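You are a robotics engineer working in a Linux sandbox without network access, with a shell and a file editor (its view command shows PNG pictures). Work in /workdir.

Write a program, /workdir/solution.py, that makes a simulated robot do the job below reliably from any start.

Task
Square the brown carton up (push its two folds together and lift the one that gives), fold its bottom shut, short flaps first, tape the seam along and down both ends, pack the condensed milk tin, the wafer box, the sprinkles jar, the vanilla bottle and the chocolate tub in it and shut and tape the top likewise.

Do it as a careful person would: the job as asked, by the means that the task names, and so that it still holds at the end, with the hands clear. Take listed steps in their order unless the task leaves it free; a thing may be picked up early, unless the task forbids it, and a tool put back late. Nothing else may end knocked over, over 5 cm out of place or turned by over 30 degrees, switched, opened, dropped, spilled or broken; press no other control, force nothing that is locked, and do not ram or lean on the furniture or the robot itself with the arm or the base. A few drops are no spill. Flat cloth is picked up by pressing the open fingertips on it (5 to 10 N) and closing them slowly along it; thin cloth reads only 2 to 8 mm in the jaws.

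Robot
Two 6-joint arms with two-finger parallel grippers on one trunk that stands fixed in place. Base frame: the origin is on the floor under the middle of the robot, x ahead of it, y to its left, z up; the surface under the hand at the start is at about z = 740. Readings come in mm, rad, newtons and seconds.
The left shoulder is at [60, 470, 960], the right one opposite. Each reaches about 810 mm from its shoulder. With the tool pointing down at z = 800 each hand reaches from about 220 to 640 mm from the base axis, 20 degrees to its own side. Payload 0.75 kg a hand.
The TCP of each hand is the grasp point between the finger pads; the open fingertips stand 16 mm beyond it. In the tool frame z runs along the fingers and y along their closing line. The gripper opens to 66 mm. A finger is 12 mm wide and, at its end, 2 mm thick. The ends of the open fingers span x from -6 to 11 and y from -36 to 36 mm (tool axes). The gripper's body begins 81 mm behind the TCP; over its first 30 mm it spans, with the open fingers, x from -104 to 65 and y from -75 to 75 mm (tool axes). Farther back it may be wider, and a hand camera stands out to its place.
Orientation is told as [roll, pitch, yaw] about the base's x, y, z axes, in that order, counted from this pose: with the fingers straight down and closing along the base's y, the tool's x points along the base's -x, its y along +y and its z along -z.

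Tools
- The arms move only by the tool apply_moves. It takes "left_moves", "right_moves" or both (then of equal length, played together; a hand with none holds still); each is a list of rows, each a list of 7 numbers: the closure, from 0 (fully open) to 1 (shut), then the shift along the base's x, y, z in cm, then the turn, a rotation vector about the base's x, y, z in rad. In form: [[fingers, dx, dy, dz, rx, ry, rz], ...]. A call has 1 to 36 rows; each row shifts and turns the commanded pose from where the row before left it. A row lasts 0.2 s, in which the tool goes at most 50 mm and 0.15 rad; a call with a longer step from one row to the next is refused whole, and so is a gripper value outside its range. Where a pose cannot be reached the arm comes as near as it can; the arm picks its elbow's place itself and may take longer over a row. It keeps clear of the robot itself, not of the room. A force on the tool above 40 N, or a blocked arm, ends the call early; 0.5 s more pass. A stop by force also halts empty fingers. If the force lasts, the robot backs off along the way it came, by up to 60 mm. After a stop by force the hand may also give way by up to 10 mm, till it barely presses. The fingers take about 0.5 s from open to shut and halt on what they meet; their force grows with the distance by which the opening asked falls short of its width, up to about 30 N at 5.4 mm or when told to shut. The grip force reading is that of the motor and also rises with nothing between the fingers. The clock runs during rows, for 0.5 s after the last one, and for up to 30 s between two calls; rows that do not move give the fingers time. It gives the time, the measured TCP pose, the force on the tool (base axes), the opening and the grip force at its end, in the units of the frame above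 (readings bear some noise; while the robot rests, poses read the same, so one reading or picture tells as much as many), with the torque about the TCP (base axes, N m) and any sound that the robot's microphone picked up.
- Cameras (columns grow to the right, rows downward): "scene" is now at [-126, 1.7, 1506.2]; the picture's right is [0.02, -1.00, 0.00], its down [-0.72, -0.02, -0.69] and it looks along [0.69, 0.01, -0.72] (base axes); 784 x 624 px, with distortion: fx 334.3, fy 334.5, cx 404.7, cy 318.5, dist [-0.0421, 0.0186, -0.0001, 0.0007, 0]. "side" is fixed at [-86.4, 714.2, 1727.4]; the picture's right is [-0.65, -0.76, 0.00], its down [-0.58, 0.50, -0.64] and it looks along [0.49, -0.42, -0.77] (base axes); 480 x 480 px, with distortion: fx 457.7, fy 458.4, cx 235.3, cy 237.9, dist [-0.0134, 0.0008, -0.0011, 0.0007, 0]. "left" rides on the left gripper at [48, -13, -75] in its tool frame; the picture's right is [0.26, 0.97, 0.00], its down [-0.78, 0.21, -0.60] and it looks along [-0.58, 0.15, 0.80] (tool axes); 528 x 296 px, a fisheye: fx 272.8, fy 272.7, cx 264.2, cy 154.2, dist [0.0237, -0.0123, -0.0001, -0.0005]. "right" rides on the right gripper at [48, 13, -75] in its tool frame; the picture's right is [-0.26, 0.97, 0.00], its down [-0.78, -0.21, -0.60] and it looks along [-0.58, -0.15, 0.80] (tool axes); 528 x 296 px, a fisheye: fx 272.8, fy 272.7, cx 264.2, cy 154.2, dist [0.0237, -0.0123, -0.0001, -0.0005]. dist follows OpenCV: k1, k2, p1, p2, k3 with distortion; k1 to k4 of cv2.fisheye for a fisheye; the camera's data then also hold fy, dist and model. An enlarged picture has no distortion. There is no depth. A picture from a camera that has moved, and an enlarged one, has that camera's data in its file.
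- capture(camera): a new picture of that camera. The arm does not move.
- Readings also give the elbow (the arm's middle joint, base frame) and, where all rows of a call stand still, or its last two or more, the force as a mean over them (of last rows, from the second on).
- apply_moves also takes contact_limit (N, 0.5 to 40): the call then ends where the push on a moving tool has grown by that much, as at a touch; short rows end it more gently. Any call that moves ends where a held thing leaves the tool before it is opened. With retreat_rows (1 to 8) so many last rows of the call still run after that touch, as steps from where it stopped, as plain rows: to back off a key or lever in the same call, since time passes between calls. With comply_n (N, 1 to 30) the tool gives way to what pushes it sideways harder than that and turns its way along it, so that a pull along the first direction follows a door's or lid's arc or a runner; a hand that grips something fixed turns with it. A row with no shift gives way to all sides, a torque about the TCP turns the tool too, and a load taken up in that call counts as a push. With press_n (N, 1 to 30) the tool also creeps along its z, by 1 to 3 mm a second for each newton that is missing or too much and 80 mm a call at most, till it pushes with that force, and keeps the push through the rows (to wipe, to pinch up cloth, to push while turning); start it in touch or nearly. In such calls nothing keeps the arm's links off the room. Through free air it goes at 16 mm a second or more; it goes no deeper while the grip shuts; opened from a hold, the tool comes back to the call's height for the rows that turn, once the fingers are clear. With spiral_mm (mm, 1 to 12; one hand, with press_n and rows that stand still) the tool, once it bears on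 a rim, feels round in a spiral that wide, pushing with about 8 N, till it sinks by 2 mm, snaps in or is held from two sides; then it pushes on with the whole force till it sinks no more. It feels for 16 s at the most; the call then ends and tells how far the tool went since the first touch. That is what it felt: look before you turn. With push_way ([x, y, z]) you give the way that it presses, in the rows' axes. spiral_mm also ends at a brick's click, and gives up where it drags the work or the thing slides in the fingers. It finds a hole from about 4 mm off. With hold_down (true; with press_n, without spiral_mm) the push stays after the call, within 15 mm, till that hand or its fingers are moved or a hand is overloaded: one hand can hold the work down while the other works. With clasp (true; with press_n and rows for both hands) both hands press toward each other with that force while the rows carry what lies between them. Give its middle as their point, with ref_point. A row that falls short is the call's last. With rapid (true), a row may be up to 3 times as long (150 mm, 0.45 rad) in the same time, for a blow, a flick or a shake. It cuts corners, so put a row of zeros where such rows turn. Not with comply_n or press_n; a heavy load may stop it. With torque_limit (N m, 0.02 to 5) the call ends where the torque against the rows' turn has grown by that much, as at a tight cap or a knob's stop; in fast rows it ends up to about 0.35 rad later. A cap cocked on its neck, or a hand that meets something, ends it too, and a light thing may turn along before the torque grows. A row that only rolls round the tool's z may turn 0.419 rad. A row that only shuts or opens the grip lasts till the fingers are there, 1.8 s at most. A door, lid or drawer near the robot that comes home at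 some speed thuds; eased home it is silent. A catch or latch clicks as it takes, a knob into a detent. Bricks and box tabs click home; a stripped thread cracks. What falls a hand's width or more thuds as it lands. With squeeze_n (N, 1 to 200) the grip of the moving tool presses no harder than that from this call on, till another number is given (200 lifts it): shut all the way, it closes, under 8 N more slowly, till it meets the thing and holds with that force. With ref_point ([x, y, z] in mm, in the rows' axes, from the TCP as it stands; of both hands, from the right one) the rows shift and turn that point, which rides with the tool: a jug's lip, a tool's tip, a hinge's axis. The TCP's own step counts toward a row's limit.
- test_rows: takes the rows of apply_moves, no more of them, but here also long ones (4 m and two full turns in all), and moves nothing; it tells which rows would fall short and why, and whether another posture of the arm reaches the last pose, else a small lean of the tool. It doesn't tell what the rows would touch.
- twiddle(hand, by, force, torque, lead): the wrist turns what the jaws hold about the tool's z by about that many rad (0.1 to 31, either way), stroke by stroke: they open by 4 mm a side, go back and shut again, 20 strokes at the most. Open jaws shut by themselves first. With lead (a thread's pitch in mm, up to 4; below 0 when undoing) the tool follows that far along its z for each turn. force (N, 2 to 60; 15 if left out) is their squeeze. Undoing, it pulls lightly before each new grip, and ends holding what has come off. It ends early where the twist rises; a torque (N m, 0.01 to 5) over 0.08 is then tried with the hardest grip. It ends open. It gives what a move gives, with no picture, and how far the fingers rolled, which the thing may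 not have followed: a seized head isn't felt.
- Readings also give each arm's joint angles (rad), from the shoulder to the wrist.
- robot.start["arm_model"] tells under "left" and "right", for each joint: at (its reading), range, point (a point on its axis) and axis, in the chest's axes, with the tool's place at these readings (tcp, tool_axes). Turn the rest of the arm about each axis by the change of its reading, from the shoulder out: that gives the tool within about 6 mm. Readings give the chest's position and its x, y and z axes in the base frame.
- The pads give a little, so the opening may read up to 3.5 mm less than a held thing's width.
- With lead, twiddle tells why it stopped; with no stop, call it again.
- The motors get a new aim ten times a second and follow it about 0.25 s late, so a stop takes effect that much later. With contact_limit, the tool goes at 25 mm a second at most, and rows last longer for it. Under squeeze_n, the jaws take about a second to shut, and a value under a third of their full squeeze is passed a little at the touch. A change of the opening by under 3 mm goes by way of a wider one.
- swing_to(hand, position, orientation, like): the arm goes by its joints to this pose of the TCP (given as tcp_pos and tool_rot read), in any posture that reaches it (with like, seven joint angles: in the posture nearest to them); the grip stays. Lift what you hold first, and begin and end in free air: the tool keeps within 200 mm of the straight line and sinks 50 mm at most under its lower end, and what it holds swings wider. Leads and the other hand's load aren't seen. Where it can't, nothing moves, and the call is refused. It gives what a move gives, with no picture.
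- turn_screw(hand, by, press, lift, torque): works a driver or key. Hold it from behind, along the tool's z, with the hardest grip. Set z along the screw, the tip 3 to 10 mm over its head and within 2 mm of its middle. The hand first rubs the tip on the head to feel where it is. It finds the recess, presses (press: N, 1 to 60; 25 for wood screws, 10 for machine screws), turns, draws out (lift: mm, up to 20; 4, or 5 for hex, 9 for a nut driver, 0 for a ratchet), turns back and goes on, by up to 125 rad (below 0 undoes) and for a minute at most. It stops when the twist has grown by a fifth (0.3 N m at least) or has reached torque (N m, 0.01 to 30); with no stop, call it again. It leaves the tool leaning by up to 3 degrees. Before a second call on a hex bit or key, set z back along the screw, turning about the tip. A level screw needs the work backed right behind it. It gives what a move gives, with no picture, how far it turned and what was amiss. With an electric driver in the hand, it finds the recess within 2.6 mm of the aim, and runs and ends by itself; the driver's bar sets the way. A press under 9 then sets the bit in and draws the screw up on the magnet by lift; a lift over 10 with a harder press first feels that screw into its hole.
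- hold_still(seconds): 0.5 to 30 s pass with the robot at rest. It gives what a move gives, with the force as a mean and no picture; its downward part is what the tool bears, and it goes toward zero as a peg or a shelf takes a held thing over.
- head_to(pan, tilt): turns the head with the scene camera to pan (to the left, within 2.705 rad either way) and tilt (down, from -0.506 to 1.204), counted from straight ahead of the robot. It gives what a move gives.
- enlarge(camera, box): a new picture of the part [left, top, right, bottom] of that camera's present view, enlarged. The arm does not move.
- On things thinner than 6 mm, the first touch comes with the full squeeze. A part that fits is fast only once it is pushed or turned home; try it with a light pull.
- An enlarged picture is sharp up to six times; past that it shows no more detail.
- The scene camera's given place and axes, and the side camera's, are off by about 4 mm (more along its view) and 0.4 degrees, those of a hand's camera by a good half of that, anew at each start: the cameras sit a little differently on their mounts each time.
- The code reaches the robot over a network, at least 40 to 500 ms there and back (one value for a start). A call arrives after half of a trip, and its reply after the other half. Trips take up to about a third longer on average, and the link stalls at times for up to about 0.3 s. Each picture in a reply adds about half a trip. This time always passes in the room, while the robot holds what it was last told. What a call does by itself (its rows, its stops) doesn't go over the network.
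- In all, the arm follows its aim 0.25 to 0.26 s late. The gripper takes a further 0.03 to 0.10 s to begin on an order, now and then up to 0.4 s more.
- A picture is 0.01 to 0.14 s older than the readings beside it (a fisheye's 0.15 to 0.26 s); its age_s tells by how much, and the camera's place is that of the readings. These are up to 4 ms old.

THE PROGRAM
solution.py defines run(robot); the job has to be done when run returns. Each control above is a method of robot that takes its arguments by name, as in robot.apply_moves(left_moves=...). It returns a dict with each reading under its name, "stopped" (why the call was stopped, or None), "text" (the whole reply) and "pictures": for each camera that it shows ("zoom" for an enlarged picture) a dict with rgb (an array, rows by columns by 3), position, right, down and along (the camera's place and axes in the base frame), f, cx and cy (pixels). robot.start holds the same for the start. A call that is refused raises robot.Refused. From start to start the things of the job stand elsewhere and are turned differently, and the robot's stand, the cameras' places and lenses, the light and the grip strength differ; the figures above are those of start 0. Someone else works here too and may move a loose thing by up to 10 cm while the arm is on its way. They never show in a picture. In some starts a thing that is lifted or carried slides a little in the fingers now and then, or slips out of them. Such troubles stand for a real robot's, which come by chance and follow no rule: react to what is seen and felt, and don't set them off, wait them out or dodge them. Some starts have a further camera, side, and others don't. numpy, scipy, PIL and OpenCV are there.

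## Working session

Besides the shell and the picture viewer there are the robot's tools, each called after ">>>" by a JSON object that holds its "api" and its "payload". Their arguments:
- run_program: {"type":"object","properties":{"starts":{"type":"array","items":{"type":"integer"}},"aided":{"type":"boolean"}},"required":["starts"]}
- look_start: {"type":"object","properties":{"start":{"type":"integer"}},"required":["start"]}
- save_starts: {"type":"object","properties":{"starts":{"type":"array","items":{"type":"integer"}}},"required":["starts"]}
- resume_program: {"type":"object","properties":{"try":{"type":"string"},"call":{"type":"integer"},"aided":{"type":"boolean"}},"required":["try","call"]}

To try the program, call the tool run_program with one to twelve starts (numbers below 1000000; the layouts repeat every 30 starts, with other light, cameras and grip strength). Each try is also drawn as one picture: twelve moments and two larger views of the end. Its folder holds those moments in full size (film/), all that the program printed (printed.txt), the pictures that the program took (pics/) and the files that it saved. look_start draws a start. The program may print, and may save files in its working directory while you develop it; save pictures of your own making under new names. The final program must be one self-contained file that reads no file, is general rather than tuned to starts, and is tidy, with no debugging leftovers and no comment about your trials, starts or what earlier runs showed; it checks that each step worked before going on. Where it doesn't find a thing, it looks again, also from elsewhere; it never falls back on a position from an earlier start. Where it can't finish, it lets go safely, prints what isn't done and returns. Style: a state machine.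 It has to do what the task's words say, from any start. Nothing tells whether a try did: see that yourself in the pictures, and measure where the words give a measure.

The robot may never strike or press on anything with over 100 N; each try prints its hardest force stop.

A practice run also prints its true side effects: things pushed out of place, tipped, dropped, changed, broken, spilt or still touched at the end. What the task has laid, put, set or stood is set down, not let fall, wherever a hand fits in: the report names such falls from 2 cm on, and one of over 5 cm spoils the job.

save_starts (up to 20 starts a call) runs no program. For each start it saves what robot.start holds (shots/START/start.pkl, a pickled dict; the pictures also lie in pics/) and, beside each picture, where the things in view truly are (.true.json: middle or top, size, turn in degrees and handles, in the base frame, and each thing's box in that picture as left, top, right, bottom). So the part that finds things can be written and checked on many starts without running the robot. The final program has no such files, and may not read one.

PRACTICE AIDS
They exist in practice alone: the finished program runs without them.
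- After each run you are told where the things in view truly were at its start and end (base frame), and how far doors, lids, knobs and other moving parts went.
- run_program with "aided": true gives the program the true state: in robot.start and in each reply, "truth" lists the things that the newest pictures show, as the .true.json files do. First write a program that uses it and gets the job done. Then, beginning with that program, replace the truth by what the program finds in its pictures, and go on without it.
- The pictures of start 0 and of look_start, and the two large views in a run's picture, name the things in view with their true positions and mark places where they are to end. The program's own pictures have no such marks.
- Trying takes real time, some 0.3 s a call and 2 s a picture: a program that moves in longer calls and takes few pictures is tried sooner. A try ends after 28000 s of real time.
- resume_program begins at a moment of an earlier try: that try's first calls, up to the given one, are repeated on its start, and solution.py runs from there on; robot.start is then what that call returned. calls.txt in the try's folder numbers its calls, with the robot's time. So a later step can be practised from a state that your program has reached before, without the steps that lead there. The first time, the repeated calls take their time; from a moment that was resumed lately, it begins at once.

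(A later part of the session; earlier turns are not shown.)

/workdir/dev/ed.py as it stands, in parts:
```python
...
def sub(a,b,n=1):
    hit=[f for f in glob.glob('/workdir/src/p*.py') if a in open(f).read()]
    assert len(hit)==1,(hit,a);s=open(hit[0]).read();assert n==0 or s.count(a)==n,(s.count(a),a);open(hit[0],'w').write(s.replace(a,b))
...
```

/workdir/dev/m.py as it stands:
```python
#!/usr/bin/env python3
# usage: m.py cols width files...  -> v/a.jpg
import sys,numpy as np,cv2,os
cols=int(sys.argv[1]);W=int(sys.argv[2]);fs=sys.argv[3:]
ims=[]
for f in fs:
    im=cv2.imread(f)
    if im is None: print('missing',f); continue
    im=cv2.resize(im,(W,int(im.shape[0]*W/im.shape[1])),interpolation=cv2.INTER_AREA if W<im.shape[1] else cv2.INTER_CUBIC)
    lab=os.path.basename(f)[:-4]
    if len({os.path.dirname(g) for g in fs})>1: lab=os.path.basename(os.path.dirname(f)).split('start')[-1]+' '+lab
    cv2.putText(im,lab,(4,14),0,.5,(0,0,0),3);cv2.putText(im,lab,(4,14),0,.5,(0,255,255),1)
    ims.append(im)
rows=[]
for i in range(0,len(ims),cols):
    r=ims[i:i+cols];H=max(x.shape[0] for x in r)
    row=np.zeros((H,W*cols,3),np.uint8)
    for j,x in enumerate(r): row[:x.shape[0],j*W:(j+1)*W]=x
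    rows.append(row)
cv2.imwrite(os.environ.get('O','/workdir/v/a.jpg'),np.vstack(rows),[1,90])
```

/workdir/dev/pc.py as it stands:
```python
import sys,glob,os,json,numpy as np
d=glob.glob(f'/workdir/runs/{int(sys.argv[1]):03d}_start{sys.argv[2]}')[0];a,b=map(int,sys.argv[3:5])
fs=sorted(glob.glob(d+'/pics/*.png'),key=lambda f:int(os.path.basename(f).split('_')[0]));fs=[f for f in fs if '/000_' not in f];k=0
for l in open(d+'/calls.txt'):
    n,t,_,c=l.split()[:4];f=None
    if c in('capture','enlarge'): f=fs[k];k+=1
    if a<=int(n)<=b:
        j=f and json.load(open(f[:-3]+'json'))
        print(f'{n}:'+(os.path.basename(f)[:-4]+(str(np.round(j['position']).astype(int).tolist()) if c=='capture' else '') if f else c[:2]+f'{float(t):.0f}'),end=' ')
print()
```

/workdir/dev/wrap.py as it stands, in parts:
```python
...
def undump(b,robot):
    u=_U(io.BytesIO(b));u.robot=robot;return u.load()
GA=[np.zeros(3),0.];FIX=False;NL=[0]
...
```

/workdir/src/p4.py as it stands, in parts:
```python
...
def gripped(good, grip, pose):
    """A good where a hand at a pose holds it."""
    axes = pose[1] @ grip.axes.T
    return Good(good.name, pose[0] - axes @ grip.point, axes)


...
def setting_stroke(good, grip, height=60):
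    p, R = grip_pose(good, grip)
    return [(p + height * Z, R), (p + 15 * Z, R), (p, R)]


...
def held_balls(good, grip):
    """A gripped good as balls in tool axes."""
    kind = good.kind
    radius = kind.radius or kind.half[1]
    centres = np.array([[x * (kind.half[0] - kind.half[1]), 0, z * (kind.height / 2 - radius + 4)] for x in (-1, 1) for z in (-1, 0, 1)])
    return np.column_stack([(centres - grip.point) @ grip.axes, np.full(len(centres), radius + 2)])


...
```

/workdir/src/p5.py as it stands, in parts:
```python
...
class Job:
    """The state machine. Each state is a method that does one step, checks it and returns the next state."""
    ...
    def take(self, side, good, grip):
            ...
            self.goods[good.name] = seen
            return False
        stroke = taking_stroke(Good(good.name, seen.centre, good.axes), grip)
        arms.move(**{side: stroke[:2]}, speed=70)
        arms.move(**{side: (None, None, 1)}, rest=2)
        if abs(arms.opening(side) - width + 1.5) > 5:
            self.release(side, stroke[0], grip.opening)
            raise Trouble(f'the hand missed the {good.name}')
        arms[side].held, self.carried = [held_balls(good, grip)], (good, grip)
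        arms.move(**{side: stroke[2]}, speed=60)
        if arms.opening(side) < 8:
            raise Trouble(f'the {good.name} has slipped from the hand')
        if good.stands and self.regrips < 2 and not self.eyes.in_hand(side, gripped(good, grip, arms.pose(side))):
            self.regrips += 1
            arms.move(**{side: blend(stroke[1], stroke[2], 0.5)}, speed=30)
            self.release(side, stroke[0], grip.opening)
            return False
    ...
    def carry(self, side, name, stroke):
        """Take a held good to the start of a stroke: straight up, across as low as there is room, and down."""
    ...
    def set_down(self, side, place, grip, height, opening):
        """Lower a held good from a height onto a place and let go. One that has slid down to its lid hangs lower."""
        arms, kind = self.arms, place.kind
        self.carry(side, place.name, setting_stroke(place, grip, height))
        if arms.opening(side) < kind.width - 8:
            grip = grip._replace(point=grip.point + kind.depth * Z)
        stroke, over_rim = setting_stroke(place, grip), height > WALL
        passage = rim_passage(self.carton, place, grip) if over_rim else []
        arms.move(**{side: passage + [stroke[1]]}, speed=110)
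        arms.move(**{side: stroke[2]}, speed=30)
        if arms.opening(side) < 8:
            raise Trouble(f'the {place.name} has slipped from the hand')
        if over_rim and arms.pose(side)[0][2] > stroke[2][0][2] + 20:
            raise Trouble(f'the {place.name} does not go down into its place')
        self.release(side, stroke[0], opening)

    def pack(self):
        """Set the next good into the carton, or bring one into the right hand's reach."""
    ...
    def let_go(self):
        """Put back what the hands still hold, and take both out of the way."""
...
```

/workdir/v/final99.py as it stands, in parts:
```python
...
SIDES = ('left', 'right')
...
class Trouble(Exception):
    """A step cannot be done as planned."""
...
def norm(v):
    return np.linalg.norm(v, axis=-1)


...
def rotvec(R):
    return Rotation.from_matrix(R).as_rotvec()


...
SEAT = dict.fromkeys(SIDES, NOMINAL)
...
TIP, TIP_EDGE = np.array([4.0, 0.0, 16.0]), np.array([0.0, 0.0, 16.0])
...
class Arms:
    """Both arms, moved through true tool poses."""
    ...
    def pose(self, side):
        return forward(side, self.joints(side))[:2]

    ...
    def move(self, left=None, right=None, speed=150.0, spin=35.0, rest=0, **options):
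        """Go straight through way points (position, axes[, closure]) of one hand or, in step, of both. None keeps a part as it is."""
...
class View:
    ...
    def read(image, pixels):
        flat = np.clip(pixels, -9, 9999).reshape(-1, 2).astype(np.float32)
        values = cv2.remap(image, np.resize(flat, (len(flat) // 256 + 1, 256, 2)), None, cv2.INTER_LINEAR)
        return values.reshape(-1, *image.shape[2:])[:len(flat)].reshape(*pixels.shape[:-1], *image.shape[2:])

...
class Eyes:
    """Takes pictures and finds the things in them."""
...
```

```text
truly, at the start (base frame, mm): brown carton middle [389.0, -117.0, 742.0], turned -92.0 degrees; condensed milk tin middle [354.0, 75.0, 773.0], turned -131.0 degrees; brown carton inside top [340.0, -115.0, 818.0], turned -92.0 degrees; wafer box middle [570.0, -42.0, 780.0], turned 98.0 degrees; sprinkles jar middle [464.0, 86.0, 777.0], turned 4.0 degrees; vanilla bottle middle [242.0, 50.0, 781.0], turned 171.0 degrees; chocolate tub middle [562.0, 214.0, 767.0], turned -82.0 degrees; coil spring middle [373.0, 226.0, 762.0], turned -90.0 degrees; brown carton left bottom flap middle [300.0, -89.0, 748.0], turned to 0.0 degrees (shut 90.0, open 0.0); brown carton front bottom flap middle [295.0, -113.0, 742.0], turned to 0.0 degrees (shut 90.0, open 0.0); lock knob middle [427.0, 226.0, 761.0], turned -90.0 degrees; brown carton left wall middle [390.0, -92.0, 748.0], turned to 2.0 degrees (shut 90.0, open 0.0); brown carton back bottom flap middle [289.0, -263.0, 751.0], turned to 0.0 degrees (shut 90.0, open 0.0); brown carton back wall middle [383.0, -267.0, 751.0], turned to 178.0 degrees (shut 90.0, open 0.0); crank paddle middle [410.0, 306.0, 800.0], turned 0.0 degrees; avocado wedge middle [282.0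, 256.0, 756.0], turned -84.0 degrees
truly, at the end (base frame, mm): brown carton middle [460.0, -112.0, 797.0], turned -47.0 degrees; condensed milk tin middle [351.0, -172.0, 780.0], turned -73.0 degrees; brown carton inside top [403.0, -165.0, 748.0], turned -47.0 degrees; wafer box middle [413.0, -221.0, 787.0], turned -144.0 degrees; sprinkles jar middle [461.0, -170.0, 785.0], turned 166.0 degrees; vanilla bottle middle [353.0, -115.0, 788.0], turned 142.0 degrees; push pop lid middle [261.0, -586.0, 749.0], turned -90.0 degrees; crank paddle middle [410.0, 306.0, 800.0], turned 0.0 degrees; yellow pudding basin middle [415.0, 460.0, 776.0], turned -90.0 degrees; push pop lid middle [348.0, -586.0, 749.0], turned -90.0 degrees; avocado cube middle [282.0, 314.0, 756.0], turned -96.0 degrees; push pop tube middle [269.0, -672.0, 777.0], turned -90.0 degrees; push pop tube middle [351.0, -672.0, 777.0], turned -90.0 degrees; green tape gun middle [427.0, -444.0, 769.0], turned 6.0 degrees; blue tasting dish middle [282.0, 285.0, 744.0], turned -90.0 degrees; push pop lid middle [435.0, -586.0, 749.0], turned -90.0 degrees
truly, parts that move: brown carton left bottom flap turns from 90 (shut) to 0 (open) degrees: 0 at the start, 0 to 100.7 on the way, 89.7 at the end; brown carton front bottom flap turns from 90 (shut) to 0 (open) degrees: 0 at the start, -3.7 to 90.3 on the way, 90 at the end; brown carton left wall turns from 90 (shut) to 0 (open) degrees: 2 at the start, 2 to 94.1 on the way, 87.4 at the end; brown carton back bottom flap turns from 90 (shut) to 0 (open) degrees: 0 at the start, -10.4 to 90.6 on the way, 90 at the end; brown carton back wall turns from 90 (shut) to 0 (open) degrees: 178 at the start, 85.9 to 178 on the way, 92.6 at the end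; brown carton right bottom flap turns from 90 (shut) to 0 (open) degrees: -0 at the start, -0.2 to 101.2 on the way, 89.7 at the end; brown carton left top flap turns from 90 (shut) to 0 (open) degrees: 0 at the start, -61.9 to 100.6 on the way, 90 at the end; brown carton front top flap turns from 90 (shut) to 0 (open) degrees: 0 at the start, -60.6 to 90.6 on the way, 90.3 at the end
The carton is packed, shut and taped.

start 177: the program ran to its end; ended at 946 s after 499 calls; force stops 0; side effects: none; picture: runs/099_start177/film.png
truly, at the start (base frame, mm): brown carton middle [366.0, -85.0, 742.0], turned -86.0 degrees; condensed milk tin middle [302.0, 108.0, 773.0], turned 159.0 degrees; brown carton inside top [317.0, -88.0, 818.0], turned -86.0 degrees; wafer box middle [575.0, 130.0, 780.0], turned -47.0 degrees; sprinkles jar middle [384.0, 138.0, 777.0], turned 165.0 degrees; vanilla bottle middle [610.0, 209.0, 781.0], turned -161.0 degrees; chocolate tub middle [486.0, 77.0, 767.0], turned -112.0 degrees; avocado wedge middle [332.0, 256.0, 756.0], turned -84.0 degrees; brown carton left bottom flap middle [275.0, -66.0, 748.0], turned to 0.0 degrees (shut 90.0, open 0.0); coil spring middle [423.0, 226.0, 762.0], turned -90.0 degrees; brown carton left wall middle [364.0, -60.0, 748.0], turned to 2.0 degrees (shut 90.0, open 0.0); brown carton back bottom flap middle [283.0, -241.0, 751.0], turned to 0.0 degrees (shut 90.0, open 0.0); brown carton front bottom flap middle [272.0, -92.0, 742.0], turned to 0.0 degrees (shut 90.0, open 0.0); brown carton back wall middle [376.0, -235.0, 751.0], turned to 178.0 degrees (shut 90.0, open 0.0); crank paddle middle [460.0, 306.0, 800.0], turned 0.0 degrees; blue tasting dish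 middle [332.0, 285.0, 744.0], turned -90.0 degrees
truly, at the end (base frame, mm): brown carton middle [458.0, -116.0, 797.0], turned -48.0 degrees; condensed milk tin middle [348.0, -174.0, 780.0], turned -54.0 degrees; brown carton inside top [401.0, -167.0, 748.0], turned -48.0 degrees; wafer box middle [411.0, -225.0, 787.0], turned 36.0 degrees; sprinkles jar middle [460.0, -168.0, 785.0], turned 137.0 degrees; vanilla bottle middle [353.0, -113.0, 788.0], turned 87.0 degrees; chocolate tub middle [401.0, -128.0, 774.0], turned 111.0 degrees; push pop lid middle [311.0, -586.0, 749.0], turned -90.0 degrees; avocado cube middle [332.0, 314.0, 756.0], turned -96.0 degrees; push pop tube middle [319.0, -672.0, 777.0], turned -90.0 degrees; push pop lid middle [398.0, -586.0, 749.0], turned -90.0 degrees; crank paddle middle [460.0, 306.0, 800.0], turned 0.0 degrees; yellow pudding basin middle [465.0, 460.0, 776.0], turned -90.0 degrees; push pop tube middle [401.0, -672.0, 777.0], turned -90.0 degrees; blue tasting dish middle [332.0, 285.0, 744.0], turned -90.0 degrees; avocado wedge middle [332.0, 256.0, 756.0], turned -84.0 degrees
truly, parts that move: brown carton left bottom flap turns from 90 (shut) to 0 (open) degrees: 0 at the start, 0 to 97.8 on the way, 89.7 at the end; brown carton left wall turns from 90 (shut) to 0 (open) degrees: 2 at the start, 2 to 93.1 on the way, 87.4 at the end; brown carton back bottom flap turns from 90 (shut) to 0 (open) degrees: 0 at the start, -9.9 to 90.6 on the way, 90 at the end; brown carton front bottom flap turns from 90 (shut) to 0 (open) degrees: 0 at the start, -3.9 to 90.3 on the way, 90 at the end; brown carton back wall turns from 90 (shut) to 0 (open) degrees: 178 at the start, 86.9 to 178 on the way, 92.6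 at the end; brown carton left top flap turns from 90 (shut) to 0 (open) degrees: 0 at the start, -60.1 to 100.1 on the way, 90 at the end; brown carton back top flap turns from 90 (shut) to 0 (open) degrees: 0 at the start, -62.8 to 90.3 on the way, 90.2 at the end; brown carton front top flap turns from 90 (shut) to 0 (open) degrees: 0 at the start, -59.4 to 90.6 on the way, 90.3 at the end
pack: the chocolate tub is not where it was
The carton is packed, shut and taped.

start 178: the program ran to its end; ended at 918 s after 479 calls; force stops 0; side effects: none; picture: runs/099_start178/film.png
truly, at the start (base frame, mm): brown carton middle [446.0, -153.0, 742.0], turned -105.0 degrees; condensed milk tin middle [307.0, 57.0, 773.0], turned 31.0 degrees; brown carton inside top [398.0, -140.0, 818.0], turned -105.0 degrees; wafer box middle [557.0, 153.0, 780.0], turned 106.0 degrees; sprinkles jar middle [419.0, 72.0, 777.0], turned 97.0 degrees; vanilla bottle middle [596.0, 28.0, 781.0], turned -170.0 degrees; chocolate tub middle [511.0, 20.0, 767.0], turned 137.0 degrees; brown carton back bottom flap middle [317.0, -273.0, 751.0], turned to 0.0 degrees (shut 90.0, open 0.0); brown carton back wall middle [407.0, -297.0, 751.0], turned to 178.0 degrees (shut 90.0, open 0.0); brown carton right bottom flap middle [314.0, -298.0, 744.0], turned to -0.0 degrees (shut 90.0, open 0.0); brown carton back top flap middle [498.0, -322.0, 751.0], turned to 0.0 degrees (shut 90.0, open 0.0); brown carton front bottom flap middle [355.0, -128.0, 742.0], turned to 0.0 degrees (shut 90.0, open 0.0); avocado wedge middle [332.0, 206.0, 756.0], turned -84.0 degrees; brown carton left bottom flap middle [366.0, -105.0, 748.0], turned to 0.0 degrees (shut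 90.0, open 0.0); brown carton left wall middle [453.0, -128.0, 748.0], turned to 2.0 degrees (shut 90.0, open 0.0); coil spring middle [423.0, 176.0, 762.0], turned -90.0 degrees
truly, at the end (base frame, mm): brown carton middle [456.0, -121.0, 797.0], turned -48.0 degrees; condensed milk tin middle [347.0, -179.0, 780.0], turned -104.0 degrees; brown carton inside top [399.0, -173.0, 748.0], turned -48.0 degrees; wafer box middle [411.0, -225.0, 787.0], turned 42.0 degrees; sprinkles jar middle [457.0, -176.0, 785.0], turned -22.0 degrees; vanilla bottle middle [349.0, -120.0, 788.0], turned -97.0 degrees; chocolate tub middle [398.0, -130.0, 774.0], turned 59.0 degrees; push pop lid middle [311.0, -636.0, 749.0], turned -90.0 degrees; yellow pudding basin middle [465.0, 410.0, 776.0], turned -90.0 degrees; green tape gun middle [451.0, -503.0, 769.0], turned 8.0 degrees; push pop lid middle [398.0, -636.0, 749.0], turned -90.0 degrees; avocado cube middle [332.0, 264.0, 756.0], turned -96.0 degrees; push pop tube middle [319.0, -722.0, 777.0], turned -90.0 degrees; crank paddle middle [460.0, 256.0, 800.0], turned 0.0 degrees; push pop tube middle [401.0, -722.0, 777.0], turned -90.0 degrees; blue tasting dish middle [332.0, 235.0, 744.0], turned -90.0 degrees
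truly, parts that move: brown carton back bottom flap turns from 90 (shut) to 0 (open) degrees: 0 at the start, -10.4 to 90.6 on the way, 90 at the end; brown carton back wall turns from 90 (shut) to 0 (open) degrees: 178 at the start, 85.8 to 178 on the way, 92.6 at the end; brown carton right bottom flap turns from 90 (shut) to 0 (open) degrees: -0 at the start, -0 to 101.1 on the way, 89.7 at the end; brown carton back top flap turns from 90 (shut) to 0 (open) degrees: 0 at the start, -63.2 to 90.3 on the way, 90.2 at the end; brown carton front bottom flap turns from 90 (shut) to 0 (open) degrees: 0 at the start, -3.4 to 90.4 on the way, 90 at the end; brown carton left bottom flap turns from 90 (shut) to 0 (open) degrees: 0 at the start, 0 to 101.5 on the way, 89.7 at the end; brown carton left wall turns from 90 (shut) to 0 (open) degrees: 2 at the start, 2 to 94.2 on the way, 87.4 at the end; brown carton front top flap turns from 90 (shut) to 0 (open) degrees: 0 at the start, -60.7 to 90.6 on the way, 90.2 at the end
The carton is packed, shut and taped.
```

```bash
cd /workdir && python3 dev/pc.py 099 175 236 270; ls runs/099_start175/film; P=runs/099_start175/pics; python3 dev/m.py 3 530 $(ls $P/*.png | tail -4) $(ls runs/099_start175/film/* | tail -2)
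```

```text
236:ap447 237:ap450 238:276_zoom 239:277_zoom 240:ap487 241:ho488 242:281_right[292, 151, 952] 243:ap490 244:ap491 245:ap493 246:ho494 247:286_right[294, 166, 922] 248:ap500 249:ap502 250:ap504 251:sw504 252:sw505 253:ap507 254:sw508 255:sw509 256:ap511 257:sw512 258:sw512 259:ap514 260:sw515 261:sw516 262:sw517 263:sw517 264:sw518 265:sw519 
00_0s.png
01_19s.png
02_43s.png
03_70s.png
04_110s.png
05_143s.png
06_174s.png
07_224s.png
08_281s.png
09_349s.png
10_421s.png
11_519s.png
```

View /workdir/v/a.jpg

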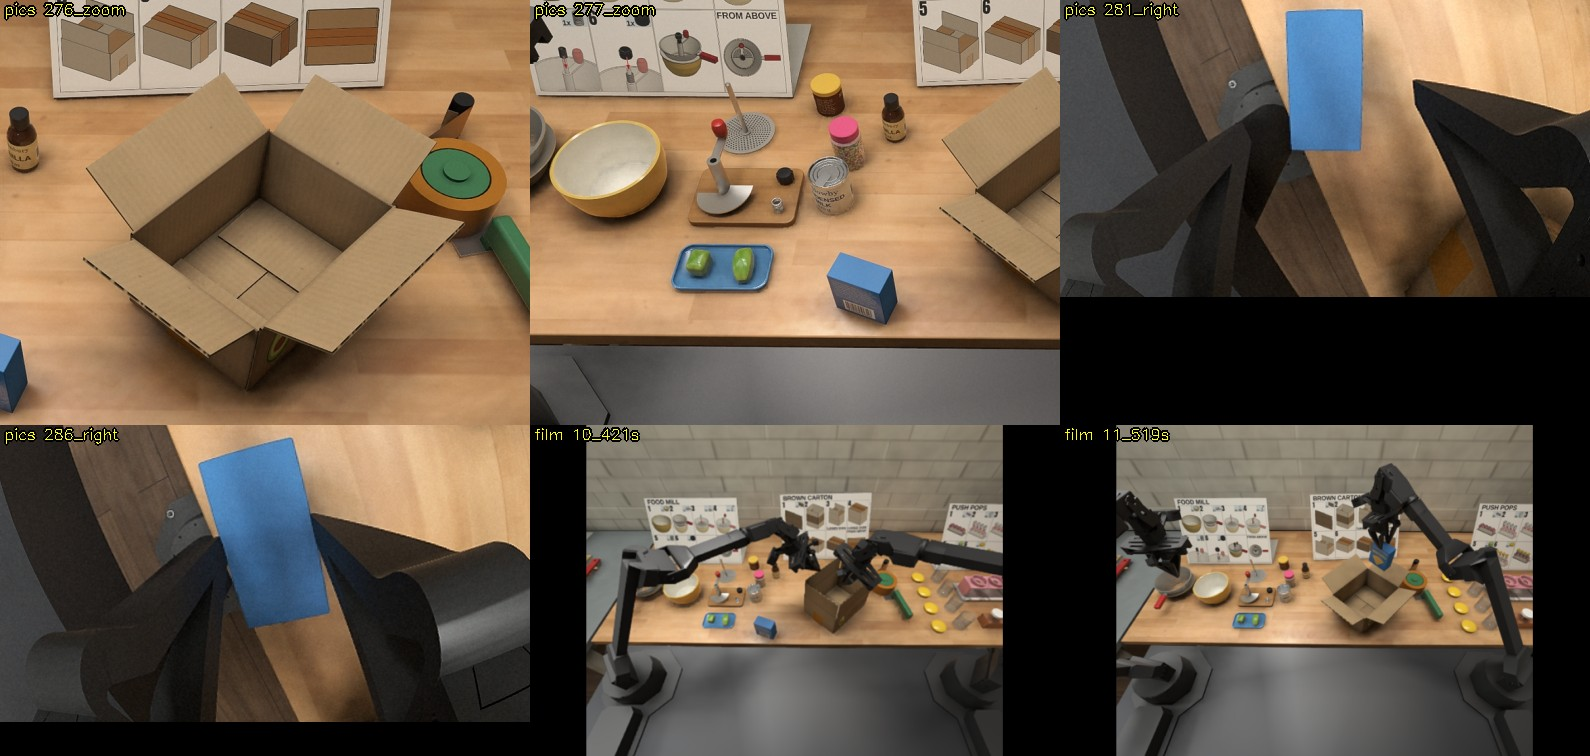

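```bash
cd /workdir && sed -n 1,154p src/p1.py; grep -n "^def ease" -A24 src/p*.py | cut -d- -f3-; sed -n '/^def run/,$p' src/p5.py
```

```text
# ---------------------------------------------------------------- the arms

SHOULDER = {'left': np.array([60.0, 470.0, 960.0]), 'right': np.array([60.0, -470.0, 960.0])}
MIRROR = {'left': np.array([-1, 1, 1, -1, 1, -1.0]), 'right': np.ones(6)}
UPPER, FORE, HAND, CRANK = np.hypot(300, 60), 300.0, 200.0, np.arctan2(60, 300)

# The range of the joints. The elbow had best stay bent, since the friction of a stretched arm reads as a great force.
LOW = np.array([-3.054, -1.815, CRANK + 0.1, -3.054, -1.832, -3.054])
HIGH = np.array([3.054, 1.221, 3.106, 3.054, 2.199, 3.054])
BENT = CRANK + 0.36

# How each shoulder sits on the trunk, as a shift and a tilt: as the robot takes it, and as the calibration finds it.
NOMINAL = np.zeros(3), np.eye(3)
SEAT = dict.fromkeys(SIDES, NOMINAL)

# How far each joint trails its command: by give (rad per N m) and by friction (rad, and rad per N m).
GIVE = np.array([0.0, 3.0, 1.7, 10.0, 6.0, 14.0]) * 1e-3
DRAG = np.array([3.0, 7.5, 7.0, 4.0, 5.0, 4.5]) * 1e-3
DRAG_BY_LOAD = np.array([0.0, 1.75, 0.7, 0.0, 0.0, 0.0]) * 1e-3

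# The greatest torque (N m) that a shoulder lifts.
SHOULDER_TORQUE = 11.95

# The hand as balls (x, y, z, radius) in tool axes; a finger's y counts from its pad.
TIP, TIP_EDGE = np.array([4.0, 0.0, 16.0]), np.array([0.0, 0.0, 16.0])
PALM = np.array([[x, y, -88, 21] for x in (-16, 15) for y in (-58, -29, 0, 29, 58)]
                + [[-90, 0, -116, 30], [-52, 0, -112, 20], [0, 0, -135, 38], [0, 0, -190, 35]], float)
FINGER = np.array([[-11, 15, -48, 14], [16, 15, -48, 14], [-5, 10, -24, 9], [13, 10, -24, 9],
                   [0, 5, -6, 6], [10, 5, -6, 6], [2, 2, 8, 4], [8, 2, 8, 4], [5, 1, 14, 2]], float)
LENS = {'left': np.array([55.0, -14, -84, 14]), 'right': np.array([55.0, 14, -84, 14])}
TRUNK = [Solid([-115, 0, 640], [300, 700, 200])] + [Solid(SHOULDER[s] - 40 * Z, [0, 0, 90], radius=85) for s in SIDES]


def forward(side, q, seat=None):
    """The tool's position and axes, the wrist and the elbow, for one posture or many."""
    q = np.moveaxis(np.degrees(q) * MIRROR[side], -1, 0)
    shift, tilt = seat or SEAT[side]
    R = tilt @ turn(Z, q[0]) @ turn(Y, q[1])
    elbow = SHOULDER[side] + shift + R @ [60, 0, 300]
    R = R @ turn(Y, q[2])
    wrist = elbow + FORE * R[..., 2]
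    R = R @ turn(Z, q[3]) @ turn(Y, q[4]) @ turn(Z, q[5])
    return wrist + HAND * R[..., 2], R, wrist, elbow


def margin(q):
    """How far a posture is from the ends of the joints' range and from a stretched elbow."""
    slack = q[..., 2] - BENT
    return np.min([np.minimum(q - LOW, HIGH - q).min(-1), slack, 4 * slack], 0)


def postures(side, p, R):
    """The elbow-up joint angles that put the tool in a pose."""
    shift, seat = SEAT[side]
    w, R = (p - HAND * R[:, 2] - SHOULDER[side] - shift) @ seat, seat.T @ R
    if norm(w) > UPPER + FORE - 1:
        return []
    bend = np.arccos((w @ w - UPPER ** 2 - FORE ** 2) / (2 * UPPER * FORE))
    tilt = np.arctan2(np.hypot(w[0], w[1]), w[2]) - np.arctan2(FORE * np.sin(bend), UPPER + FORE * np.cos(bend))
    arm = [np.arctan2(w[1], w[0]), tilt - CRANK, bend + CRANK]
    M = (turn(Z, bearing(w)) @ turn(Y, np.degrees(tilt + bend))).T @ R
    found = [np.array(arm + [np.arctan2(s * M[1, 2], s * M[0, 2]), s * np.arccos(np.clip(M[2, 2], -1, 1)),
                             np.arctan2(s * M[2, 1], -s * M[2, 0])]) * MIRROR[side] for s in (1, -1)]
    return [q for q in found if (LOW < q).all() and (q < HIGH).all()]


def posture(side, p, R, near):
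    return min(postures(side, p, R), key=lambda q: np.abs(q - near).sum(), default=None)


def torques(side, q, loads=()):
    """Joint torques (N m) from the arm's weight and from loads (point in tool axes, force)."""
    m = MIRROR[side]
    p, R, wrist, elbow = forward(side, q)
    shoulder, pitch, fore = SHOULDER[side], turn(Z, np.degrees(q[0] * m[0])) @ Y, unit(wrist - elbow)
    axes = np.array([Z, pitch, pitch, fore, turn(fore, np.degrees(q[3] * m[3])) @ pitch, R[:, 2]]) * m[:, None]
    points = np.array([shoulder, shoulder, elbow, wrist, wrist, wrist])
    forces = [(wrist + R @ [-10, 0, 90], -8.8 * Z, 6), ((wrist + elbow) / 2, -8.8 * Z, 3), (0.3 * shoulder + 0.7 * elbow, -7.8 * Z, 2)]
    tau = np.zeros(6)
    for point, force, n in forces + [(p + R @ point, force, 6) for point, force in loads]:
        tau[:n] += (np.cross(point - points[:n], force) * axes[:n]).sum(1) / 1000
    return tau


def hand_balls(side, opening):
    fingers = FINGER + [0, opening / 2, 0, 0]
    return np.vstack([PALM, LENS[side], fingers, fingers * [1, -1, 1, 1]])


def body(side, q, opening=66.0, held=()):
    """The hand, what it holds and the forearm as balls, for one posture or many."""
    p, R, wrist, elbow = forward(side, q)
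    local = np.vstack([hand_balls(side, opening), *held])
    hand = p[..., None, :] + local[:, :3] @ np.swapaxes(R, -1, -2)
    fore = wrist[..., None, :] + np.linspace(0.15, 1, 7)[:, None] * (elbow - wrist)[..., None, :]
    return Balls(np.concatenate([hand, fore], -2), np.r_[local[:, 3], [35] * 7])


def trace(side, poses, q):
    """The postures along a stroke that begins in posture q; None if the arm cannot follow it."""
    path = [q]
    for a, b in zip(poses, poses[1:]):
        n = count(a, b, 40, 14)
        for k in range(1, n + 1):
            q = posture(side, *blend(a, b, k / n), path[-1])
            if q is None or np.abs(q - path[-1]).max() > 1.0:
                return None
            path.append(q)


def ease(side, poses, solids=(), opening=66.0, weight=0.0):
    """The room in mm that the best postures leave along a stroke, and those postures.

    A radian of joint travel counts as 100 mm, and a N m that the shoulder has to spare under a weight as 20 mm."""
    best = -np.inf, None
    for q in postures(side, *poses[0][:2]):
        path = trace(side, poses, q)
        if path is not None:
            room = min(100 * margin(path).min(), 100 * (np.abs(path[:, 4]).min() - 0.12),
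                       body(side, path, opening).clearance(TRUNK + list(solids)).min())
            if weight:
                room = min(room, 6 + 20 * (SHOULDER_TORQUE - torques(side, path[-1], [(TIP, -weight * Z)])[1]))
            if room > best[0]:
                best = room, path
            if room > 10:
                break
    return best


def easiest(side, strokes):
    """The first of some strokes that leaves an arm room enough, or else the one that leaves the most."""
    return max(strokes, key=lambda stroke: min(ease(side, stroke)[0], 10))


def glide(a, b, n):
    """n postures from a to b. The forearm and the hand roll only while the wrist is bent."""
    path = np.linspace(a, b, n)
    pace = np.clip((np.abs(path[1:, 4] + path[:-1, 4]) / 2 - 0.15) / 0.35, 0.01, 1)
    path[1:, 3::2] = a[3::2] + np.outer(np.cumsum(pace) / pace.sum(), (b - a)[3::2])
    return path


def lens(side, pose):
    return pose[0] + pose[1] @ LENS[side][:3]


def placed(point, R, spot=TIP):
    """The tool pose that brings a spot of the hand to a point."""
    return point - R @ spot, R


src/p1.py:114:def ease(side, poses, solids=(), opening=66.0, weight=0.0):
    """The room in mm that the best postures leave along a stroke, and those postures.

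    A radian of joint travel counts as 100 mm, and a N m that the shoulder has to spare under a weight as 20 mm."""
    best = -np.inf, None
    for q in postures(side, *poses[0][:2]):
        path = trace(side, poses, q)
        if path is not None:
            room = min(100 * margin(path).min(), 100 * (np.abs(path[:, 4]).min() - 0.12),
                       body(side, path, opening).clearance(TRUNK + list(solids)).min())
            if weight:
                room = min(room, 6 + 20 * (SHOULDER_TORQUE - torques(side, path[-1], [(TIP, -weight * Z)])[1]))
            if room > best[0]:
                best = room, path
            if room > 10:
                break
    return best


def easiest(side, strokes):
    """The first of some strokes that leaves an arm room enough, or else the one that leaves the most."""
    return max(strokes, key=lambda stroke: min(ease(side, stroke)[0], 10))


def glide(a, b, n):
def run(robot):
    job = Job(robot)
    state, troubles = job.survey, []
    for _ in range(MOST_STEPS):
        try:
            state = state()
        except (Trouble, robot.Refused) as trouble:
            print(f'{state.__name__}: {trouble}')
            troubles.append(str(trouble))
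            state = job.recover if len(troubles) < MOST_TROUBLES and troubles.count(str(trouble)) < MOST_REPEATS else None
        if not state:
            break
    if job.undone():
        with contextlib.suppress(Trouble, robot.Refused):
            job.let_go()
        print('Not done: ' + '; '.join(job.undone()) + '.')
    else:
        print('The carton is packed, shut and taped.')
```

```bash
cd /workdir && cat > solution.py <<'E'
def run(robot):
    r = robot.hold_still(seconds=0.5)
    print(*[l for l in r['text'].split('\n') if l.startswith('right')], sep='\n')
    robot.capture(camera='right')
    robot.enlarge(camera='scene', box=[380, 200, 600, 400])
E
```

```text
(no output)
```

>>> {"api": "resume_program", "payload": {"try": "099_start175", "call": 250}}

```text
start 175: the program ran to its end; ended at 504 s after 3 calls; force stops 0; side effects: kit box front top is still touched; picture: runs/100_start175/film.png
truly, at the start (base frame, mm): brown carton middle [493.0, -50.0, 742.0], turned -79.0 degrees; condensed milk tin middle [440.0, 148.0, 773.0], turned -115.0 degrees; brown carton inside top [445.0, -60.0, 818.0], turned -79.0 degrees; wafer box middle [325.0, 127.0, 780.0], turned 40.0 degrees; sprinkles jar middle [526.0, 190.0, 777.0], turned 83.0 degrees; vanilla bottle middle [578.0, 126.0, 781.0], turned -131.0 degrees; chocolate tub middle [639.0, 236.0, 767.0], turned 42.0 degrees; brown carton left bottom flap middle [400.0, -43.0, 748.0], turned to 0.0 degrees (shut 90.0, open 0.0); brown carton front bottom flap middle [401.0, -68.0, 742.0], turned to 0.0 degrees (shut 90.0, open 0.0); brown carton back bottom flap middle [430.0, -215.0, 751.0], turned to 0.0 degrees (shut 90.0, open 0.0); brown carton left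 wall middle [489.0, -26.0, 748.0], turned to 2.0 degrees (shut 90.0, open 0.0); brown carton back wall middle [522.0, -197.0, 751.0], turned to 178.0 degrees (shut 90.0, open 0.0); coil spring middle [423.0, 276.0, 762.0], turned -90.0 degrees; crank paddle middle [460.0, 356.0, 800.0], turned 0.0 degrees; avocado wedge middle [332.0, 306.0, 756.0], turned -84.0 degrees; lock knob middle [477.0, 276.0, 761.0], turned -90.0 degrees
truly, at the end (base frame, mm): brown carton middle [453.0, -72.0, 797.0], turned -45.0 degrees; condensed milk tin middle [449.0, 203.0, 773.0], turned -115.0 degrees; brown carton inside top [398.0, -126.0, 748.0], turned -45.0 degrees; wafer box middle [280.0, 146.0, 780.0], turned 87.0 degrees; sprinkles jar middle [526.0, 190.0, 777.0], turned 83.0 degrees; vanilla bottle middle [578.0, 126.0, 781.0], turned -131.0 degrees; chocolate tub middle [639.0, 236.0, 767.0], turned 42.0 degrees; brown carton right bottom flap middle [444.0, -175.0, 746.0], turned to 89.8 degrees (shut 90.0, open 0.0); brown carton right wall middle [472.0, -201.0, 797.0], turned to 87.4 degrees (shut 90.0, open 0.0); brown carton back wall middle [348.0, -185.0, 797.0], turned to 92.6 degrees (shut 90.0, open 0.0); brown carton back bottom flap middle [375.0, -158.0, 742.0], turned to 90.1 degrees (shut 90.0, open 0.0); brown carton front bottom flap middle [426.0, -99.0, 742.0], turned to 90.1 degrees (shut 90.0, open 0.0); brown carton right top flap middle [496.0, -223.0, 869.0], turned to -58.7 degrees (shut 90.0, open 0.0); brown carton back top flap middle [325.0, -209.0, 871.0], turned to -61.4 degrees (shut 90.0, open 0.0); brown carton left bottom flap middle [357.0, -82.0, 746.0], turned to 89.8 degrees (shut 90.0, open 0.0); brown carton left wall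 middle [329.0, -56.0, 797.0], turned to 87.4 degrees (shut 90.0, open 0.0)
truly, parts that move: brown carton left bottom flap turns from 90 (shut) to 0 (open) degrees: 0 at the start, 0 to 100.8 on the way, 89.8 at the end; brown carton front bottom flap turns from 90 (shut) to 0 (open) degrees: 0 at the start, -3.7 to 90.4 on the way, 90.1 at the end; brown carton back bottom flap turns from 90 (shut) to 0 (open) degrees: 0 at the start, -10.1 to 90.6 on the way, 90.1 at the end; brown carton left wall turns from 90 (shut) to 0 (open) degrees: 2 at the start, 2 to 94.1 on the way, 87.4 at the end; brown carton back wall turns from 90 (shut) to 0 (open) degrees: 178 at the start, 85.9 to 178 on the way, 92.6 at the end; brown carton left top flap turns from 90 (shut) to 0 (open) degrees: 0 at the start, -61.5 to 0 on the way, -61.5 at the end; brown carton front top flap turns from 90 (shut) to 0 (open) degrees: 0 at the start, -59.8 to 2.2 on the way, -59.3 at the end; brown carton back top flap turns from 90 (shut) to 0 (open) degrees: 0 at the start, -61.8 to 4.7 on the way, -61.4 at the end
right_tcp_pos: [412.1, -177.3, 797.0]
right_tool_rot: [0.005, 0.22, 0.799]
right_contact_force: [0.9, 1.4, 2.7]
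right_mean force: [1.69, 0.94, 2.05]
right_moment: [-0.09, 0.05, 0.01]
right_opening: 0.0
right_grasp_force: 25.7
right_joint angles: [0.702, 0.724, 0.0, 1.382, -0.017, 1.255, -0.091]
right_elbow: [246.0, -313.0, 1144.9]
```

```bash
cd /workdir && cp v/final99.py solution.py; python3 dev/m.py 2 700 $(ls runs/100_start175/pics/*right.png | tail -1) $(ls runs/100_start175/pics/*zoom.png | tail -1)
```

```text
(no output)
```

View /workdir/v/a.jpg

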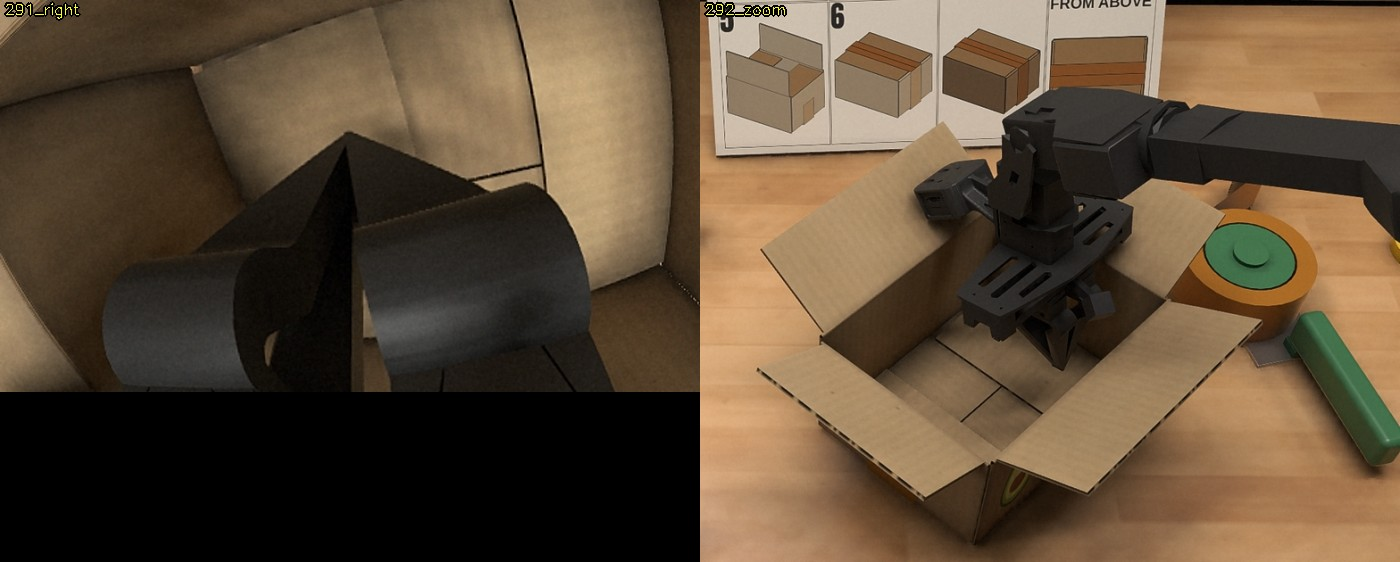

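```bash
cd /workdir && grep -n "carried" src/p5.py && python3 - <<'E'
exec(open('dev/ed.py').read())
sub('''[held_balls(good, grip)], (good, grip)''','''[held_balls(good, grip)], (gripped(good, grip, stroke[1]), grip)''')
sub('''        if over_rim and arms.pose(side)[0][2] > stroke[2][0][2] + 20:
''','''        longest_slide = kind.depth + TIP[2]
        if over_rim and arms.pose(side)[0][2] > stroke[2][0][2] + longest_slide + 6:
''')
sub('''One that has slid down to its lid hangs lower."""''','''One that has slid in the fingers, as to its lid, hangs lower."""''')
E
ls dev; cat dev/L.py; ls -d runs/08[68]*/ | wc -l; ls runs/08[68]*/m*_pack_* | wc -l
cat > dev/putback.py <<'E'
exec(open('/workdir/dev/S.py').read())
import sys,time
def play(A,frames,rest=0,**k):
    for f in frames:
        for s,(q,g) in f.items():
            A[s].q=q;A[s].grip=g;A.last[s+'_joint angles']=np.insert(q-A[s].offset,2,0);A.last[s+'_opening']=max(66*(1-g),W[0])
def swing(A,s,q): play(A,[{s:(q,A[s].grip)}]);return True
Arms.play=play;Arms.swing=swing;Arms.settle=lambda A:None;W=[0]
def at_hand(E,s,g): W[0]=g.kind.width-1;return g
Eyes.at_hand=at_hand;Eyes.in_hand=lambda *a:True;Eyes.goods=lambda E,g,s:g;Job.look=lambda J,*a,**k:J.carton
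sd=Job.set_down;FAIL=[0]
def set_down(J,side,place,grip,height,opening):
    if FAIL[0]:
        FAIL[0]=0;J.carry(side,place.name,setting_stroke(place,grip,height));J.arms.move(**{side:setting_stroke(place,grip)[1]});raise Trouble('injected')
    sd(J,side,place,grip,height,opening)
Job.set_down=set_down
import builtins;P=builtins.print;print=lambda *a,**k:None
fs=sorted(glob.glob('/workdir/runs/08[68]*/m*_pack_*'));np.random.default_rng(1).shuffle(fs);t0=time.time()
for f in fs[int(sys.argv[1])::2]:
    if time.time()-t0>150: break
    J,name,se,GA[:]=undump(open(f,'rb').read(),None);SEAT.update(se)
    if not J.goods: continue
    J.arms.last={};W[0]=0;J.vain_tries=[]
    for s in SIDES: play(J.arms,[{s:(J.arms[s].q,J.arms[s].grip)}])
    FAIL[0]=1
    try: J.pack();P('nothing');continue
    except Trouble as e:
        if str(e)!='injected': P('other',e);continue
    g,grip=J.carried;sk=np.degrees(norm(rotvec(grip.skew)))
    out=[]
    for k in range(3):
        try: J.let_go();out.append('ok');break
        except Trouble as e: out.append(str(e)+(' (holding)' if J.carried else ''))
    P(g.name.split()[-1],'skew%.0f'%sk,*out,end='; ')
E
python3 dev/putback.py 0 > v/pb0.txt 2>&1 & python3 dev/putback.py 1 > v/pb1.txt 2>&1; wait; cat v/pb0.txt v/pb1.txt
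```

```text
27:        self.carried = self.missing = self.hold = None
630:        arms[side].held, self.carried = [held_balls(good, grip)], (good, grip)
644:        self.arms[side].held, self.carried = [], None
757:                if arms[side].held and self.carried:
758:                    self.missing, self.carried = self.carried[0].name, None
762:            if arms[side].held and self.carried:
763:                self.set_down(side, *self.carried, 20, self.carried[1].opening)
L.py
S.py
arm.py
c1.pkl
c1.py
c2.pkl
c2.py
c9.py
chk
col.py
d2.py
d3.py
dbg.py
dry.py
e1.py
e10.py
e11.py
e12.py
e13.py
e14.py
e15.py
e16.py
e17.py
e18.py
e19.py
e2.py
e20.py
e21.py
e22.py
e23.py
e24.py
e3.py
e4.py
e5.py
e6.py
e7.py
e8.py
e9.py
ed.py
f1.py
f2.py
f3.py
f4.py
f5.py
f6.py
final
fm.py
g1.py
g2.py
inj_drop.py
inj_drop2.py
inj_drop3.py
kin.py
last
lib.py
lie.py
lk.py
m.py
mk
mont.py
mot.py
nudge.py
par
pc.py
pk.py
plot.py
pr
rect.py
reg.py
steps.py
t1.py
t2.py
t3.py
teyes.py
top.py
tp.py
tr.py
v1.py
v1b.py
v2.py
v3.py
v4.py
v5.py
v6.py
v7.py
v8.py
wrap.py
x1.py
x2.py
x3.py
import os,sys,glob,json,pickle,time
for _f in sorted(glob.glob('/workdir/src/p*.py')): exec(compile(open(_f).read(),_f,'exec'))
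from PIL import Image
np.set_printoptions(precision=1,suppress=True,linewidth=200)
def deg(q): return np.degrees(q).round().astype(int)
def show(side,poses,**k):
    r,P=ease(side,poses,**k)
    if P is None: return 'none'
    P=deg(P);return f'{r:.0f} '+' '.join(f'{a}..{b}' for a,b in zip(P.min(0),P.max(0)))
18
228
bottle skew0 ok; box skew0 ok; jar skew0 ok; tub skew0 ok; jar skew0 ok; box skew0 ok; box skew0 ok; box skew13 ok; bottle skew0 ok; bottle skew0 ok; tin skew0 ok; box skew39 ok; box skew39 ok; tub skew0 ok; tub skew0 ok; bottle skew0 ok; box skew10 ok; box skew0 ok; tub skew0 ok; tub skew0 ok; jar skew0 ok; box skew0 ok; bottle skew0 ok; tin skew0 ok; box skew0 ok; tub skew0 ok; bottle skew0 ok; bottle skew0 ok; bottle skew0 ok; 
```

```bash
cd /workdir && dev/chk 099
```

```text
(no output)
```

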